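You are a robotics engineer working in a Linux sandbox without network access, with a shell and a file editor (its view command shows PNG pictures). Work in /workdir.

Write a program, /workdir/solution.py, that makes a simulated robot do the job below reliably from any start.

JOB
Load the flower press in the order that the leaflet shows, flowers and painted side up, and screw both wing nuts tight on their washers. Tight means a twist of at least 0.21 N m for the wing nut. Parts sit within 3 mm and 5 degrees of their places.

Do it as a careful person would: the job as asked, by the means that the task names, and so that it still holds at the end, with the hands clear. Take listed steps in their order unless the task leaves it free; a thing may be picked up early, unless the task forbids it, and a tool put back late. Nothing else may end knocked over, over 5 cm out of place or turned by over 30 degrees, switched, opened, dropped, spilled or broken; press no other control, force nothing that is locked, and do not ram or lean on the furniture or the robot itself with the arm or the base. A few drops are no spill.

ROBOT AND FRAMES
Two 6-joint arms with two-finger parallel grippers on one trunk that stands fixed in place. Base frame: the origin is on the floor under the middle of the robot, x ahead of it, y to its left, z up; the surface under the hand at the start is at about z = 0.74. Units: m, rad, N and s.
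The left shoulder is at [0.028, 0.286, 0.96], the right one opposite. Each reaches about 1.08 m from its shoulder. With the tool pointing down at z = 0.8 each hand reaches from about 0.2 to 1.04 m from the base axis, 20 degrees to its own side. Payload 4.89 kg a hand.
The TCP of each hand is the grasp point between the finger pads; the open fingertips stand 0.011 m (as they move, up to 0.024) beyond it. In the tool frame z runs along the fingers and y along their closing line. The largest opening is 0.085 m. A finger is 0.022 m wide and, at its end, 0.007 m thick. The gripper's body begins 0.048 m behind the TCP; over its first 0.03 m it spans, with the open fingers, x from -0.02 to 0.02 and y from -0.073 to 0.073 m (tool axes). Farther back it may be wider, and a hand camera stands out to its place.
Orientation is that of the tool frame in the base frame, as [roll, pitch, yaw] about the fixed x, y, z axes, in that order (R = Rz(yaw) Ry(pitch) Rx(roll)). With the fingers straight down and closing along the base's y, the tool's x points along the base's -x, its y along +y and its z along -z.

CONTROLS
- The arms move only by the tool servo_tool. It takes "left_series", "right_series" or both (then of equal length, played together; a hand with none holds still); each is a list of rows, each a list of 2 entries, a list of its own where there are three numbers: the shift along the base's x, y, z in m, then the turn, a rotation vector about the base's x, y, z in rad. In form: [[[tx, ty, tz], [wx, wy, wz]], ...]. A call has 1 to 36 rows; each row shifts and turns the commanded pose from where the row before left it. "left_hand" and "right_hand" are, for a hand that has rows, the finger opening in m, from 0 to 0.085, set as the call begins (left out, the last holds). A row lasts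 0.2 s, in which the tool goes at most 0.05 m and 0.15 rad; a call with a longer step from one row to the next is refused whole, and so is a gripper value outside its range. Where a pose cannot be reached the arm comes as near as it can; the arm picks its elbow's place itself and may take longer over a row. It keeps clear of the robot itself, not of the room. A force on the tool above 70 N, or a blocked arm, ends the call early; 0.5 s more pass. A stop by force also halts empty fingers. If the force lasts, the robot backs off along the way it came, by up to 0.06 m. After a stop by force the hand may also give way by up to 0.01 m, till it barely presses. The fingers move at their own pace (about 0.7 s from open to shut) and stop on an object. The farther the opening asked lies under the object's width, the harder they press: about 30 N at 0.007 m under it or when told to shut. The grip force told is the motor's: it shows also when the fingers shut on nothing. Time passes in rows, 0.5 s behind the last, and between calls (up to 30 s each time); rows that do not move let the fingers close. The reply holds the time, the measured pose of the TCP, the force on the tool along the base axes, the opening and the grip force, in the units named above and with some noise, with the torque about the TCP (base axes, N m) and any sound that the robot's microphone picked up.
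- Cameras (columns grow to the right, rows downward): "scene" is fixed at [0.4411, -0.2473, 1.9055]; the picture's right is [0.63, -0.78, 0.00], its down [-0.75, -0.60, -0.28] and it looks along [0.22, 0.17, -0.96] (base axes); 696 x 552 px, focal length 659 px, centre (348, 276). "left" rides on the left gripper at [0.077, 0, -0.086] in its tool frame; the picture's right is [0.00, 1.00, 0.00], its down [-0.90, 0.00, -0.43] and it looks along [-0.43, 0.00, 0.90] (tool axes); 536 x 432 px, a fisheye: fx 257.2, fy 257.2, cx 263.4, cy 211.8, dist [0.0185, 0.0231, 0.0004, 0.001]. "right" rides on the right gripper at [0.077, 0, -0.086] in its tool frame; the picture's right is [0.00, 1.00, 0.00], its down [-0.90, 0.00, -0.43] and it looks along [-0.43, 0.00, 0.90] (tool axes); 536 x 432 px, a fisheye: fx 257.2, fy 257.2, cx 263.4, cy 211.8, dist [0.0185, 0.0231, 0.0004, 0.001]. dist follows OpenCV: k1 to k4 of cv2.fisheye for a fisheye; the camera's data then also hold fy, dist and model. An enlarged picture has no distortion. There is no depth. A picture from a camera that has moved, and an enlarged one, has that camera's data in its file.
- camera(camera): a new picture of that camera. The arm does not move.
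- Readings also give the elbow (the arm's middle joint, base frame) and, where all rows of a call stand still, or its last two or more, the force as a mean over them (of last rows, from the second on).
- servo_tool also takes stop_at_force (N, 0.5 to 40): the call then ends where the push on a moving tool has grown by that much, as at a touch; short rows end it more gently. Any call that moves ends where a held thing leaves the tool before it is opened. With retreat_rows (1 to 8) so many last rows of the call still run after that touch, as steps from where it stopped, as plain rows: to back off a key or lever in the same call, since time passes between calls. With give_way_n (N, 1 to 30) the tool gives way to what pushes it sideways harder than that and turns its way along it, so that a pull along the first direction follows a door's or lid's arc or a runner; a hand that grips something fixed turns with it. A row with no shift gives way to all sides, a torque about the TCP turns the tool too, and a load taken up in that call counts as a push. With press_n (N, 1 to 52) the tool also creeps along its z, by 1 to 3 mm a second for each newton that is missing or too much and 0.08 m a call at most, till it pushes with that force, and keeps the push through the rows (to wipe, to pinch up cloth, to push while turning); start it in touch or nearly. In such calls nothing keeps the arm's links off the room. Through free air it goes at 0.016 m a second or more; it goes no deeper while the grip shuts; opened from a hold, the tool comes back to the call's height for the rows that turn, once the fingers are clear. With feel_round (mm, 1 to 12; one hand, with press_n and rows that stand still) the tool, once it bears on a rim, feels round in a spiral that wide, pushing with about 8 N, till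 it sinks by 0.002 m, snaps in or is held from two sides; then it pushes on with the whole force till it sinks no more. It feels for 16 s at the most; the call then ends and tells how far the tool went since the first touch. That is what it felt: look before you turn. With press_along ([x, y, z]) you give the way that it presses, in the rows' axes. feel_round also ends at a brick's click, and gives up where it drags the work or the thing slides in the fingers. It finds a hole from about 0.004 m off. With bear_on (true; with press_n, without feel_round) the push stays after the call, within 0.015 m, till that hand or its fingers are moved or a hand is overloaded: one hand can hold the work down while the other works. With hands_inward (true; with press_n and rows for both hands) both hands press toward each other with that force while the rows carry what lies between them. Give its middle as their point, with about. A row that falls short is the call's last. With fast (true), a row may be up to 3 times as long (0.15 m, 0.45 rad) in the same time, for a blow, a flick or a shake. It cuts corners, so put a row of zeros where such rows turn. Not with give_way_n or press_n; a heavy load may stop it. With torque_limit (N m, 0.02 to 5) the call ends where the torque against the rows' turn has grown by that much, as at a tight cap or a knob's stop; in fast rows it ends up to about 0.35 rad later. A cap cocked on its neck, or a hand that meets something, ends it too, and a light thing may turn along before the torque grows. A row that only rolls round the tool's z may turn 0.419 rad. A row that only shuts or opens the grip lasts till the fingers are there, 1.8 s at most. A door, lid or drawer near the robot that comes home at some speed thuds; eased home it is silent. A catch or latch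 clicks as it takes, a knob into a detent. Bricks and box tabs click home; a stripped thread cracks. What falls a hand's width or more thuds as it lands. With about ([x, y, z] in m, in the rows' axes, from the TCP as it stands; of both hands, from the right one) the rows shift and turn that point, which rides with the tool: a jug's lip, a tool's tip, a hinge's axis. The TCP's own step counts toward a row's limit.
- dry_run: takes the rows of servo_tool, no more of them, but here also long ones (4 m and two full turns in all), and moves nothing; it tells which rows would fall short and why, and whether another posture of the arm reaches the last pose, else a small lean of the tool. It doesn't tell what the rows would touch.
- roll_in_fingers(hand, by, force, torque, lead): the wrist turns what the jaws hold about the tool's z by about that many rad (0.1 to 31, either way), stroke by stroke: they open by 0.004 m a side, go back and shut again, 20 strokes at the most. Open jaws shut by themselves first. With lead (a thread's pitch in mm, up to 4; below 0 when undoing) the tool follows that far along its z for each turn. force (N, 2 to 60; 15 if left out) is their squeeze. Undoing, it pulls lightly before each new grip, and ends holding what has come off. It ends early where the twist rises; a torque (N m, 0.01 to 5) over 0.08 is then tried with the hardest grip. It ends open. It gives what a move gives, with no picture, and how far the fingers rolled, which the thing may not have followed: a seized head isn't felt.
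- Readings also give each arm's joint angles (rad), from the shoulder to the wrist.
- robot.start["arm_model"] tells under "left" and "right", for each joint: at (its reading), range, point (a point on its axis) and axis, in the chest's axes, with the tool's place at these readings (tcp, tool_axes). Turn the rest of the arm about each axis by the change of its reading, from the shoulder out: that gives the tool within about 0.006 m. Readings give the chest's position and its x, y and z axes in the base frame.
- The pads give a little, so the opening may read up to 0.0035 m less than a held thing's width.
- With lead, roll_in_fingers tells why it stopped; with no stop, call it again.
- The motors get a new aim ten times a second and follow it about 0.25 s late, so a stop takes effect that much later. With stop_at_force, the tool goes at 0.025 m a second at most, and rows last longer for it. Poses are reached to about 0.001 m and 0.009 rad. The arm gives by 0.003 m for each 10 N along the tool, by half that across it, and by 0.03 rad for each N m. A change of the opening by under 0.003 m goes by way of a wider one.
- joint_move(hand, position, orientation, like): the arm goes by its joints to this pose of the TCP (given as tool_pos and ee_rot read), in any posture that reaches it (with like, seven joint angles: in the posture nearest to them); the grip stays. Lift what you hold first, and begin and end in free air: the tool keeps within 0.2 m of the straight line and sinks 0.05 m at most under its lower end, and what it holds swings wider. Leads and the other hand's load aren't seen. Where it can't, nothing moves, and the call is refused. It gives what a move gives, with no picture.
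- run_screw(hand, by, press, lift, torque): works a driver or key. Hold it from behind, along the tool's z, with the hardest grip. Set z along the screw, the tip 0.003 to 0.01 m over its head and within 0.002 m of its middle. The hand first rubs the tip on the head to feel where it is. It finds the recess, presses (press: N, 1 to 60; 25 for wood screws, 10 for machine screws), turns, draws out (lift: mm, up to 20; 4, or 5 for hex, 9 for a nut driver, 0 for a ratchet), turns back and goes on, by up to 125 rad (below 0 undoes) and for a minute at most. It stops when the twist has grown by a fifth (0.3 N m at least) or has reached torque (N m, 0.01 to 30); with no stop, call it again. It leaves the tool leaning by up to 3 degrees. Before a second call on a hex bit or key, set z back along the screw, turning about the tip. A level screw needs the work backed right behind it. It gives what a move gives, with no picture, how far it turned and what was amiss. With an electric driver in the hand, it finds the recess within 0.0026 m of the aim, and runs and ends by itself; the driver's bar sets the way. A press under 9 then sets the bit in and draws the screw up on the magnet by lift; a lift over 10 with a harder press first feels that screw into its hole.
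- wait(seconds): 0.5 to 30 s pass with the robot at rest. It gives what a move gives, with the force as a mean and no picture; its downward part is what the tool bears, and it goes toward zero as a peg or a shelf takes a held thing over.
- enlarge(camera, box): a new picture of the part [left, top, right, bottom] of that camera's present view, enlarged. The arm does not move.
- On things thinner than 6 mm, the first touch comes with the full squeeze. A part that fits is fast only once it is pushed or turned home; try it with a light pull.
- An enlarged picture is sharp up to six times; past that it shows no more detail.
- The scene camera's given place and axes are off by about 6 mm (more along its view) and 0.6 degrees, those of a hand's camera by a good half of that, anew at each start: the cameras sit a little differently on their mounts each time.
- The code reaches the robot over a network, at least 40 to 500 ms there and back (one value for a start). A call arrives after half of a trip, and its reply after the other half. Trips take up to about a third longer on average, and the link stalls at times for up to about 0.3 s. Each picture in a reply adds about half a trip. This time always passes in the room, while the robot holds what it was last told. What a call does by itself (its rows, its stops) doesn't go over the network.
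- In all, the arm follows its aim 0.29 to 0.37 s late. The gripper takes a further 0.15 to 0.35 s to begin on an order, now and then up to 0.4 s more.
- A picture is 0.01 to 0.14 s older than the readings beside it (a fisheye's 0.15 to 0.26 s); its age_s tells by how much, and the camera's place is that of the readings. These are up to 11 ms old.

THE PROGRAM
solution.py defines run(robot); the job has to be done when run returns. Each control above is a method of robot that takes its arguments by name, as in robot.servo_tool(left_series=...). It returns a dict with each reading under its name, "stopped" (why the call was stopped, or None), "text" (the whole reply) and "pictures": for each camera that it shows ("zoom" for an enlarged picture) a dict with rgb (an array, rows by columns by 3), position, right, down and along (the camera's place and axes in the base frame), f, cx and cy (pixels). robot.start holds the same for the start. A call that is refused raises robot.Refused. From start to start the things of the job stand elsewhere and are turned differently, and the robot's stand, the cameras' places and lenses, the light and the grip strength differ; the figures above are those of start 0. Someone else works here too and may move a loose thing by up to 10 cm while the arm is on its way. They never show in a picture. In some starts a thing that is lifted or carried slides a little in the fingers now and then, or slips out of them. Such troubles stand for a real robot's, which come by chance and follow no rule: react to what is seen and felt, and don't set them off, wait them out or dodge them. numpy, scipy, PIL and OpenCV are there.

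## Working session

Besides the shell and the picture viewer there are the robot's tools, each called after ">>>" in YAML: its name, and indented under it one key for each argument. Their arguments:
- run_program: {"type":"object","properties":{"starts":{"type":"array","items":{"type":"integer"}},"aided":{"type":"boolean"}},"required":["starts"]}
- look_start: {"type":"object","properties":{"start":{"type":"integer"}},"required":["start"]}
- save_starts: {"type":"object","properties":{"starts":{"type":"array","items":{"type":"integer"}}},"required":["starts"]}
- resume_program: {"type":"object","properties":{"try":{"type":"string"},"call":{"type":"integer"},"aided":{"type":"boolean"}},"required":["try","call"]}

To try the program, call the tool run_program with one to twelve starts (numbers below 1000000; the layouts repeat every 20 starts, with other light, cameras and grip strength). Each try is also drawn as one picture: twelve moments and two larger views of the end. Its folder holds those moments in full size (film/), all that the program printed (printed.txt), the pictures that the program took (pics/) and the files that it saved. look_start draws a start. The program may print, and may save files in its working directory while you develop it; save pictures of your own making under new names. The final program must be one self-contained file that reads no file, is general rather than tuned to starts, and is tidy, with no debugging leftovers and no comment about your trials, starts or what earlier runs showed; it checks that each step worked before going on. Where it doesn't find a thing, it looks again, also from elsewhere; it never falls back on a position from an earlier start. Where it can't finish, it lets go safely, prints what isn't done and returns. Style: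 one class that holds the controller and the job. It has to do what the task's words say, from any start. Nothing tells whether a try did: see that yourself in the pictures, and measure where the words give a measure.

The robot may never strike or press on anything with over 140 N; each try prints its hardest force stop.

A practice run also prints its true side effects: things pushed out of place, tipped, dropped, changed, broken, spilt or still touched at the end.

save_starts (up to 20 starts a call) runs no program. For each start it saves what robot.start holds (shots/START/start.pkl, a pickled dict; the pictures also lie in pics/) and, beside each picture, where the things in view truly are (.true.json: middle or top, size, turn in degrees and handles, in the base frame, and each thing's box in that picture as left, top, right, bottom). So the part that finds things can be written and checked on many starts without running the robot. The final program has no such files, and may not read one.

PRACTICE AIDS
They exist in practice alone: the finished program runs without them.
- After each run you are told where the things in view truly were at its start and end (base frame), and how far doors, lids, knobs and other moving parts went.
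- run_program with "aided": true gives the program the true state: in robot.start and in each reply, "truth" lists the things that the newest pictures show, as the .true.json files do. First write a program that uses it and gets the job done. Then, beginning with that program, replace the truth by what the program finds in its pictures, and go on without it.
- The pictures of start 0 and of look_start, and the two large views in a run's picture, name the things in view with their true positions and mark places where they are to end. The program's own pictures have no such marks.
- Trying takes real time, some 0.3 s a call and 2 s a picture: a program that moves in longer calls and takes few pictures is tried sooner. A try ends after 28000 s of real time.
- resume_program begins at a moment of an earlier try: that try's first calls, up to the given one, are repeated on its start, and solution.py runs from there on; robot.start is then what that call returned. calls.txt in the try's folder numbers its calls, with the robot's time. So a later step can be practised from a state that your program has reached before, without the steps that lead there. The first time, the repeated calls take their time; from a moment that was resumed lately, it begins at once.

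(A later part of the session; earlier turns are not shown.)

View /workdir/pics/m.png

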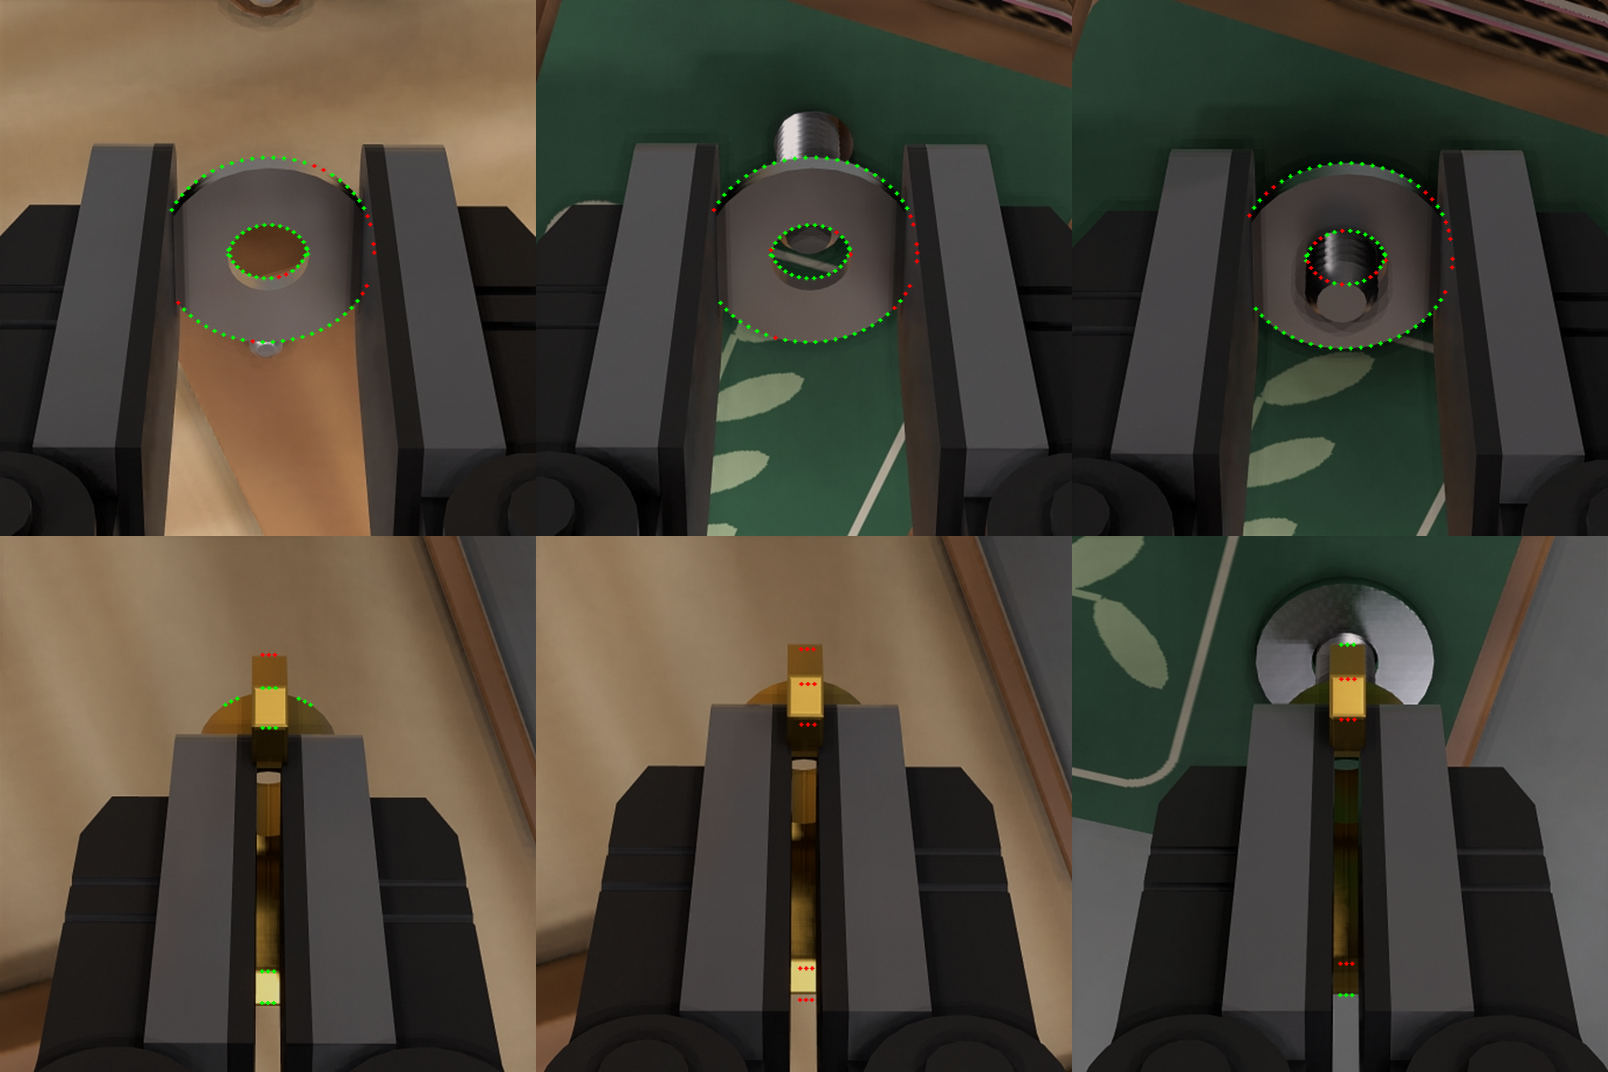

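```bash
cd /workdir && wc -l dev/main.py && sed -n 1,420p dev/main.py
```

```text
913 dev/main.py
"""Load the flower press in the leaflet's order and screw both wing nuts tight."""
import time
from collections import namedtuple
from itertools import islice, product

import cv2
import numpy as np
from scipy.spatial.transform import Rotation

# Steps 2 to 9 of the leaflet, from the bottom up; washers and wing nuts follow.
LAYERS = ("spacer", "flower blotter", "pink blotter", "spacer",
          "flower blotter", "pink blotter", "spacer", "top board")

# The kit's measures (m). A thing's pose is that of its top face, a nut's that of its hub's top.
TABLE_Z = 0.74
BASE_SIZE = (0.190, 0.090)
BASE_Z = TABLE_Z + 0.016
BASE_BEVEL = 0.0006
BOLT_X = 0.070
BOLT_LENGTH = 0.0445
BOLT_TIP_RADIUS = 0.002
SHEET_SIZE = (0.168, 0.054)
SHEET_HOLE_RADIUS = 0.004
WASHER_RADIUS = 0.00895
HUB_RADIUS = 0.00646
BORE_RADIUS = 0.00336
WING_WIDTH = 0.0028
WING_CORNERS = ((0.0155, 0.001), (0.0161, 0.00725), (0.0138, 0.00935), (0.0103, 0.0094))
THICKNESS = {"spacer": 0.004, "flower blotter": 0.002, "pink blotter": 0.002, "top board": 0.009,
             "washer": 0.0016, "wing nut": 0.008}
TRAY_REST_Z = TABLE_Z + 0.0215

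# Hues as (log red/green, log green/blue), the grey table being (0, 0).
HUE = {"base": (0.32, 0.35), "spacer": (0.31, 0.36), "pink blotter": (0.39, -0.14)}
WOOD_EDGE = np.array([1.0, 0.0, -1.0])

# Screwing: the twist aimed at (N m), the push that keeps the base from turning along (N),
# and the headings between which the wrist strokes.
TWIST = 0.30
HOLD_DOWN = 22
STROKE_START, STROKE_END = 1.5, 1.5 - np.pi
WING_PLAY = 0.3

SIDE = {"left": 1, "right": -1}
TRAVEL_Z = 0.845
ARM_GIVE = 0.0003
STILL = [[0.0, 0.0, 0.0], [0.0, 0.0, 0.0]]
FINGERS_DOWN = np.diag([-1.0, 1, -1, 1])
FIXED = 1e-6

Edges = namedtuple("Edges", "points part pixels across found")


# ---------------------------------------------------------------- geometry

def frame(position=(0, 0, 0), yaw=0.0):
    return nudge(np.r_[position, 0, 0, yaw])


def nudge(step):
    """The pose given by a shift and a rotation vector."""
    pose = np.eye(4)
    pose[:3, :3] = cv2.Rodrigues(np.array(step[3:6], float))[0]
    pose[:3, 3] = step[:3]
    return pose


def tool_frame(position, yaw=0.0):
    """Fingers down, closing across the heading yaw, the camera behind them."""
    return frame(position, yaw) @ FINGERS_DOWN


def eye_over(point, tool_z, yaw=0.0):
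    """The tool pose at that height that puts the camera straight over a point."""
    return tool_frame((point[0] + 0.077 * np.cos(yaw), point[1] + 0.077 * np.sin(yaw), tool_z), yaw)


def step_between(start, end):
    """Shift and rotation vector, in base axes, that lead from one pose to another."""
    turn = Rotation.from_matrix(end[:3, :3] @ start[:3, :3].T).as_rotvec()
    return np.r_[end[:3, 3] - start[:3, 3], turn]


def shifted(pose, shift):
    return frame(shift) @ pose


def at_height(pose, z):
    return shifted(pose, (0, 0, z - pose[2, 3]))


def apply(pose, points):
    return np.asarray(points) @ pose[:3, :3].T + pose[:3, 3]


def inverse(pose):
    return np.linalg.inv(pose)


def distance(one, other):
    return np.linalg.norm(one[:3, 3] - other[:3, 3])


def yaw_of(pose):
    return np.arctan2(pose[1, 0], pose[0, 0])


def heading_of(tool):
    return yaw_of(-tool)


def tilt_of(pose):
    return np.arccos(min(1.0, abs(pose[2, 2])))


def facing(pose, yaw):
    """A symmetric thing's pose, turned half round if it then points nearer to yaw."""
    return pose if np.cos(yaw_of(pose) - yaw) >= 0 else pose @ frame(yaw=np.pi)


def fingertip(opening):
    """How far the fingertips stand beyond the TCP."""
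    return np.interp(opening, [0.018, 0.032, 0.054, 0.068, 0.085], [0.0243, 0.0232, 0.0201, 0.0166, 0.011])


def rows_through(poses, pace):
    """Rows that lead from pose to pose in straight lines, by at most pace (m) each."""
    rows = []
    for start, end in zip(poses, poses[1:]):
        step = step_between(start, end)
        count = int(np.ceil(max(1, np.linalg.norm(step[:3]) / pace, np.linalg.norm(step[3:]) / 0.14)))
        rows += [(step / count).reshape(2, 3).tolist()] * count
    return rows


def rolling_rows(angle, pace):
    count = int(np.ceil(max(1, abs(angle) / pace)))
    return [[[0.0, 0.0, 0.0], [0.0, 0.0, float(angle / count)]]] * count


# ---------------------------------------------------------------- pictures

def project(view, points, camera=None):
    """Pixels at which a view shows points of the base frame."""
    camera = view["camera"] if camera is None else camera
    x, y, z = np.moveaxis((np.asarray(points) - camera[:3, 3]) @ camera[:3, :3], -1, 0)
    if view["dist"] is None:
        scale = 1 / np.maximum(z, 1e-6)
    else:
        radius = np.hypot(x, y)
        angle = np.arctan2(radius, z)
        scale = angle * np.polyval(np.r_[view["dist"][::-1], 1], angle ** 2) / np.maximum(radius, 1e-12)
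    return np.stack([x * scale, y * scale], -1) * view["focal"] + view["centre"]


def sample(image, pixels):
    pixels = np.asarray(pixels, np.float32)
    return cv2.remap(image, pixels[..., 0], pixels[..., 1], cv2.INTER_LINEAR)


def covered(view, pose, size=SHEET_SIZE):
    """The view with one more rectangle that hides what lies behind it."""
    return dict(view, covers=view["covers"] + [(pose, size)])


def in_sight(view, points, margin=3):
    """Which points lie in the picture, behind neither the gripper nor a cover."""
    pixels = project(view, points)
    height, width = view["image"].shape[:2]
    clear = np.all((pixels > margin) & (pixels < np.array([width, height]) - 1 - margin), -1)
    if view["dist"] is not None:
        clear &= np.linalg.norm(pixels - view["centre"], axis=-1) < 0.535 * width
    to_tool = inverse(view["tool"])
    eye = apply(to_tool, view["camera"][:3, 3])
    ray = apply(to_tool, points) - eye
    spare = 0.55 / view["focal"][0]
    for x in (0.011 + spare, 0.0, -0.011 - spare):
        share = (x - eye[0]) / np.minimum(ray[..., 0], -1e-9)
        y, z = np.abs(eye[1] + share * ray[..., 1]), eye[2] + share * ray[..., 2]
        finger = (z < fingertip(view["opening"]) + spare) & (y > view["opening"] / 2 - spare) & (y < 0.08)
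        clear &= ~((share < 1) & (finger | (z < -0.052)))
    for pose, size in view["covers"]:
        eye = apply(inverse(pose), view["camera"][:3, 3])
        ray = apply(inverse(pose), points) - eye
        hit = eye[:2] - ray[..., :2] * (eye[2] / np.minimum(ray[..., 2:], -1e-9))
        clear &= np.any(np.abs(hit) > np.array(size) / 2 + 0.0008, -1)
    return clear


def tones(rgb):
    """Lightness and the two hue numbers of each pixel."""
    logs = np.log(rgb + 6)
    return logs.mean(-1), logs[..., 0] - logs[..., 1], logs[..., 1] - logs[..., 2]


def likeness(rgb, kind):
    """How much each pixel looks like the top of that kind of thing, from 0 to 1."""
    light, red, yellow = tones(rgb)
    if kind in HUE:
        return np.exp(-(red - HUE[kind][0]) ** 2 / (2 * 0.07 ** 2) - (yellow - HUE[kind][1]) ** 2 / (2 * 0.13 ** 2))
    if kind == "top board":
        return np.clip(-7.4 * red - 0.4, 0, 1) * (yellow > 0.05)
    if kind == "wing nut":
        return np.clip((yellow - 0.6 * np.maximum(red, 0.2) - 0.2) / 0.3, 0, 1) * (red > -0.05) * (light > 3.3)
    grey = np.exp(-(red ** 2 + yellow ** 2) / (2 * 0.1 ** 2))
    if kind == "flower blotter":
        petal = ((yellow < -0.25) | (yellow > 0.8)) & (light > 4)
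        return np.maximum(grey * np.clip((light - 4.9) / 0.35, 0, 1), petal)
    return grey


def find_rectangles(view, kind, size, near, radius, yaws, pixel, least):
    """Level rectangles round near that stand out in their kind's colour, the clearest first."""
    half = round((radius + 0.6 * size[0] + 0.01) / pixel)
    steps = np.arange(-half, half + 1) * pixel
    places = np.stack(np.broadcast_arrays(steps[None, :], steps[:, None], 0.0), -1) + near
    rgb = sample(view["image"], project(view, places))
    seen = in_sight(view, places) & (rgb.max(-1) > 30)
    inside = likeness(rgb, kind)
    around = 1 - likeness(rgb, "table") if kind == "base" else inside
    layers = np.dstack([inside * seen, seen, around * seen]).astype(np.float32)
    inner_box = tuple(2 * round(side / pixel / 2 - 0.5) + 1 for side in size)
    outer_box = tuple(side + 2 * round(0.008 / pixel) for side in inner_box)
    inner_area, ring_area = np.prod(inner_box), np.prod(outer_box) - np.prod(inner_box)
    best, best_yaw = np.zeros(seen.shape, np.float32), np.zeros(seen.shape)
    for yaw in yaws:
        turn = cv2.getRotationMatrix2D((half, half), np.degrees(yaw), 1)
        turned = cv2.warpAffine(layers, turn, seen.shape)
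        inner = cv2.boxFilter(turned, -1, inner_box, normalize=False)
        ring = cv2.boxFilter(turned, -1, outer_box, normalize=False) - inner
        contrast = (inner[..., 0] / np.maximum(inner[..., 1], 0.8 * inner_area)
                    - ring[..., 2] / np.maximum(ring[..., 1], 1)) * (ring[..., 1] > 0.5 * ring_area)
        contrast = cv2.warpAffine(contrast.astype(np.float32), turn, seen.shape,
                                  flags=cv2.INTER_LINEAR | cv2.WARP_INVERSE_MAP)
        best_yaw[contrast > best] = yaw
        best = np.maximum(best, contrast)
    best[(np.linalg.norm(places - near, axis=-1) > radius) | (places[..., 0] > 0.86)] = 0
    while best.max() > least:
        _, peak, _, (column, row) = cv2.minMaxLoc(best)
        yield frame(places[row, column], best_yaw[row, column]), peak
        cv2.circle(best, (column, row), round(max(size[1], 0.02) / pixel), 0, -1)


# ---------------------------------------------------------------- outlines
# An outline is a list of parts for a given eye; a part holds points with their
# outward and lengthwise directions.

def rectangle_sides(size, z=0.0):
    sides = []
    for sign in (-1, 1):
        sides.append([(x, sign * size[1] / 2, z, 0, sign, 0, 1, 0, 0)
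                      for x in np.linspace(-1, 1, 41) * (size[0] / 2 - 0.006)])
        sides.append([(sign * size[0] / 2, y, z, sign, 0, 0, 0, 1, 0)
                      for y in np.linspace(-1, 1, 21) * (size[1] / 2 - 0.006)])
    return [np.reshape(side, (-1, 3, 3)) for side in sides]


def circle(radius, count, centre=(0, 0, 0), hole=False):
    angle = (np.arange(count) + 0.5) * 2 * np.pi / count
    out = np.c_[np.cos(angle), np.sin(angle), 0 * angle]
    return np.stack([centre + radius * out, -out if hole else out, np.cross([0, 0, 1], out)], 1)


def faces(part, eye):
    """Where the wall under an edge is turned to the eye."""
    return np.sum((eye - part[:, 0]) * part[:, 1], -1) > 0


def base_outline(eye):
    return [side[~faces(side, eye)] for side in rectangle_sides(np.array(BASE_SIZE) - BASE_BEVEL, -BASE_BEVEL)]


def sheet_outline(eye):
    holes = [circle(SHEET_HOLE_RADIUS, 16, (x, 0, 0), hole=True) for x in (-BOLT_X, BOLT_X)]
    return [side[~faces(side, eye)] for side in rectangle_sides(SHEET_SIZE)] + holes


def bolt_outline(eye):
    return np.split(circle(BOLT_TIP_RADIUS, 32), 4)


def washer_outline(eye):
    parts = []
    for top in (circle(WASHER_RADIUS, 64), circle(BORE_RADIUS, 32, hole=True)):
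        top[faces(top, eye), 0, 2] = -THICKNESS["washer"]
        parts += [top[top[:, 0, 0] < 0], top[top[:, 0, 0] > 0]]
    return parts


def nut_outline(eye):
    """From above: the hub's rim to both sides of the wings, the bore and the wings' flanks."""
    rim = circle(HUB_RADIUS, 48)
    flanks = [(end * x, side * WING_WIDTH / 2, 0.007, 0, side, 0, 1, 0, 0)
              for end, side, x in product((-1, 1), (-1, 1), np.linspace(0.009, 0.0145, 5))]
    return [rim[rim[:, 0, 1] > 0.0025], rim[rim[:, 0, 1] < -0.0025],
            circle(BORE_RADIUS, 24, hole=True), np.reshape(flanks, (-1, 3, 3))]


def held_nut_outline(eye):
    """What shows between shut fingers: the corners of both wings and the hub's foot."""
    def corners(end, chosen):
        return np.reshape([(end * x, y, z, end, 0, 0, 0, 1, 0)
                           for x, z in chosen for y in (-0.0005, 0, 0.0005)], (-1, 3, 3))
    foot = circle(HUB_RADIUS, 64, (0, 0, -THICKNESS["wing nut"]))
    return [corners(-1, WING_CORNERS[:3]), corners(1, WING_CORNERS[2:]),
            foot[(foot[:, 0, 0] < -0.003) & (np.abs(foot[:, 0, 1]) > 0.0022)]]


# ---------------------------------------------------------------- edge fitting

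def find_edges(view, outline, pose, reach, falling=None):
    """Look across an outline for the picture's edges, reach pixels to either side.

    With falling, only edges count where that mix of colours drops outward.
    Returns None if too little of the outline is in sight.
    """
    parts = outline(apply(inverse(pose), view["camera"][:3, 3]))
    edge, part = np.concatenate(parts), np.repeat(np.arange(len(parts)), [len(part) for part in parts])
    shown = in_sight(view, apply(pose, edge[:, 0]), reach + 3)
    edge, part = edge[shown], part[shown]
    if len(edge) < 12:
        return None
    pixels = project(view, apply(pose, edge[:, 0]))
    outward, along = (project(view, apply(pose, edge[:, 0] + 1e-4 * edge[:, k])) - pixels for k in (1, 2))
    along /= np.linalg.norm(along, axis=1, keepdims=True)
    across = along[:, ::-1] * [1, -1]
    across *= np.where(np.sum(across * outward, 1, keepdims=True) < 0, -1, 1)
    steps = np.arange(-reach - 1.5, reach + 1.6, 0.5)
    lines = pixels[:, None] + across[:, None] * steps[:, None]
    profile = sum(sample(view["smooth"], lines + k * along[:, None]) for k in (-1.2, 0, 1.2)) / 3
    slope, steps = profile[:, 4:] - profile[:, :-4], steps[3:-3]
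    strength = np.linalg.norm(slope, axis=2) if falling is None else np.maximum(-slope @ falling, 0)
    before, here, after = strength[:, :-2], strength[:, 1:-1], strength[:, 2:]
    merit = np.sqrt(here) * (here >= before) * (here > after) * np.exp(-0.5 * (steps / reach) ** 2)
    pick = np.arange(len(edge)), np.argmax(merit, 1)
    bend = np.minimum(before[pick] - 2 * here[pick] + after[pick], -1e-6)
    offset = steps[pick[1]] + 0.25 * (before[pick] - after[pick]) / bend
    return Edges(edge[:, 0], part, pixels + across * offset[:, None], across, (merit[pick] > 0) & (here[pick] > 6))


def edge_misses(view, edges, pose, camera=None):
    """How many pixels the outline at a pose lies beside each edge that was found."""
    beside = project(view, apply(pose, edges.points), camera) - edges.pixels
    return np.sum(beside * edges.across, 1)[edges.found]


def robust_solve(misses, spread, scale, start=0.0):
    """The step that makes misses small, outliers aside, each part kept to about its spread."""
    spread = np.asarray(spread, float)
    step = start / spread
    for _ in range(5):
        miss = misses(step * spread)
        slopes = np.stack([(misses((step + 1e-3 * unit) * spread) - miss) / 1e-3
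                           for unit in np.eye(len(step))], 1)
        weighted = slopes.T / (scale ** 2 + miss ** 2)
        step -= np.linalg.solve(weighted @ slopes + np.eye(len(step)), weighted @ miss + step)
    return step * spread


def fit_outline(view, outline, start, spread, reaches, falling=None):
    """Move a pose till its outline lies on the picture's edges.

    Returns the pose and its support: the share of the third best part that lies on edges.
    """
    pose, step = start, np.zeros(6)
    for reach in reaches:
        edges = find_edges(view, outline, pose, reach, falling)
        if edges is None or edges.found.sum() < 12:
            return start, 0.0
        step = robust_solve(lambda step: edge_misses(view, edges, start @ nudge(step)), spread, reach / 5, step)
        pose = start @ nudge(step)
    on_edge = np.abs(edge_misses(view, edges, pose)) < (0.7 if view["dist"] is not None else 1.2)
    counts = np.bincount(edges.part, minlength=3)
    hits = np.bincount(edges.part[edges.found], on_edge, len(counts))
    return pose, np.sort(hits / np.maximum(counts, 6))[-3]


def best_fit(view, outline, starts, spread, reaches):
    """The best supported of the fits from several starts; an early clear one ends the search."""
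    best = (starts[0], 0.0)
    for start in starts:
        best = max(best, fit_outline(view, outline, start, spread, reaches), key=lambda fit: fit[1])
        if best[1] > 0.82:
            break
    return best


def slid(pose, shifts, sinks, pitches):
    """Poses that a held thing may have slid to, the nearest first."""
    slides = sorted(product(shifts, sinks, pitches), key=lambda s: abs(s[0]) + abs(s[1]) + 0.03 * abs(s[2]))
    return [pose @ nudge((x, 0, -z, 0, pitch, 0)) for x, z, pitch in slides]


class FlowerPress:
    """The controller and the job. One hand works at a time while the other waits aside."""

    def __init__(self, robot):
        self.robot = robot
        self.state = robot.start
        self.hand = "left"
        self.mount = {hand: np.eye(4) for hand in SIDE}
        self.balance = {hand: self.grey_balance(hand) for hand in SIDE}
        self.base = None
        self.stack = 0.0
        self.held = None
        self.source = None

    def note(self, *words):
        pass

    # ------------------------------------------------------------ moving

    def reading(self, name):
        return self.state[f"{self.hand}_{name}"]

    def tool(self):
        pose = frame(self.reading("tool_pos"))
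        pose[:3, :3] = Rotation.from_euler("xyz", self.reading("ee_rot")).as_matrix()
        return pose
```

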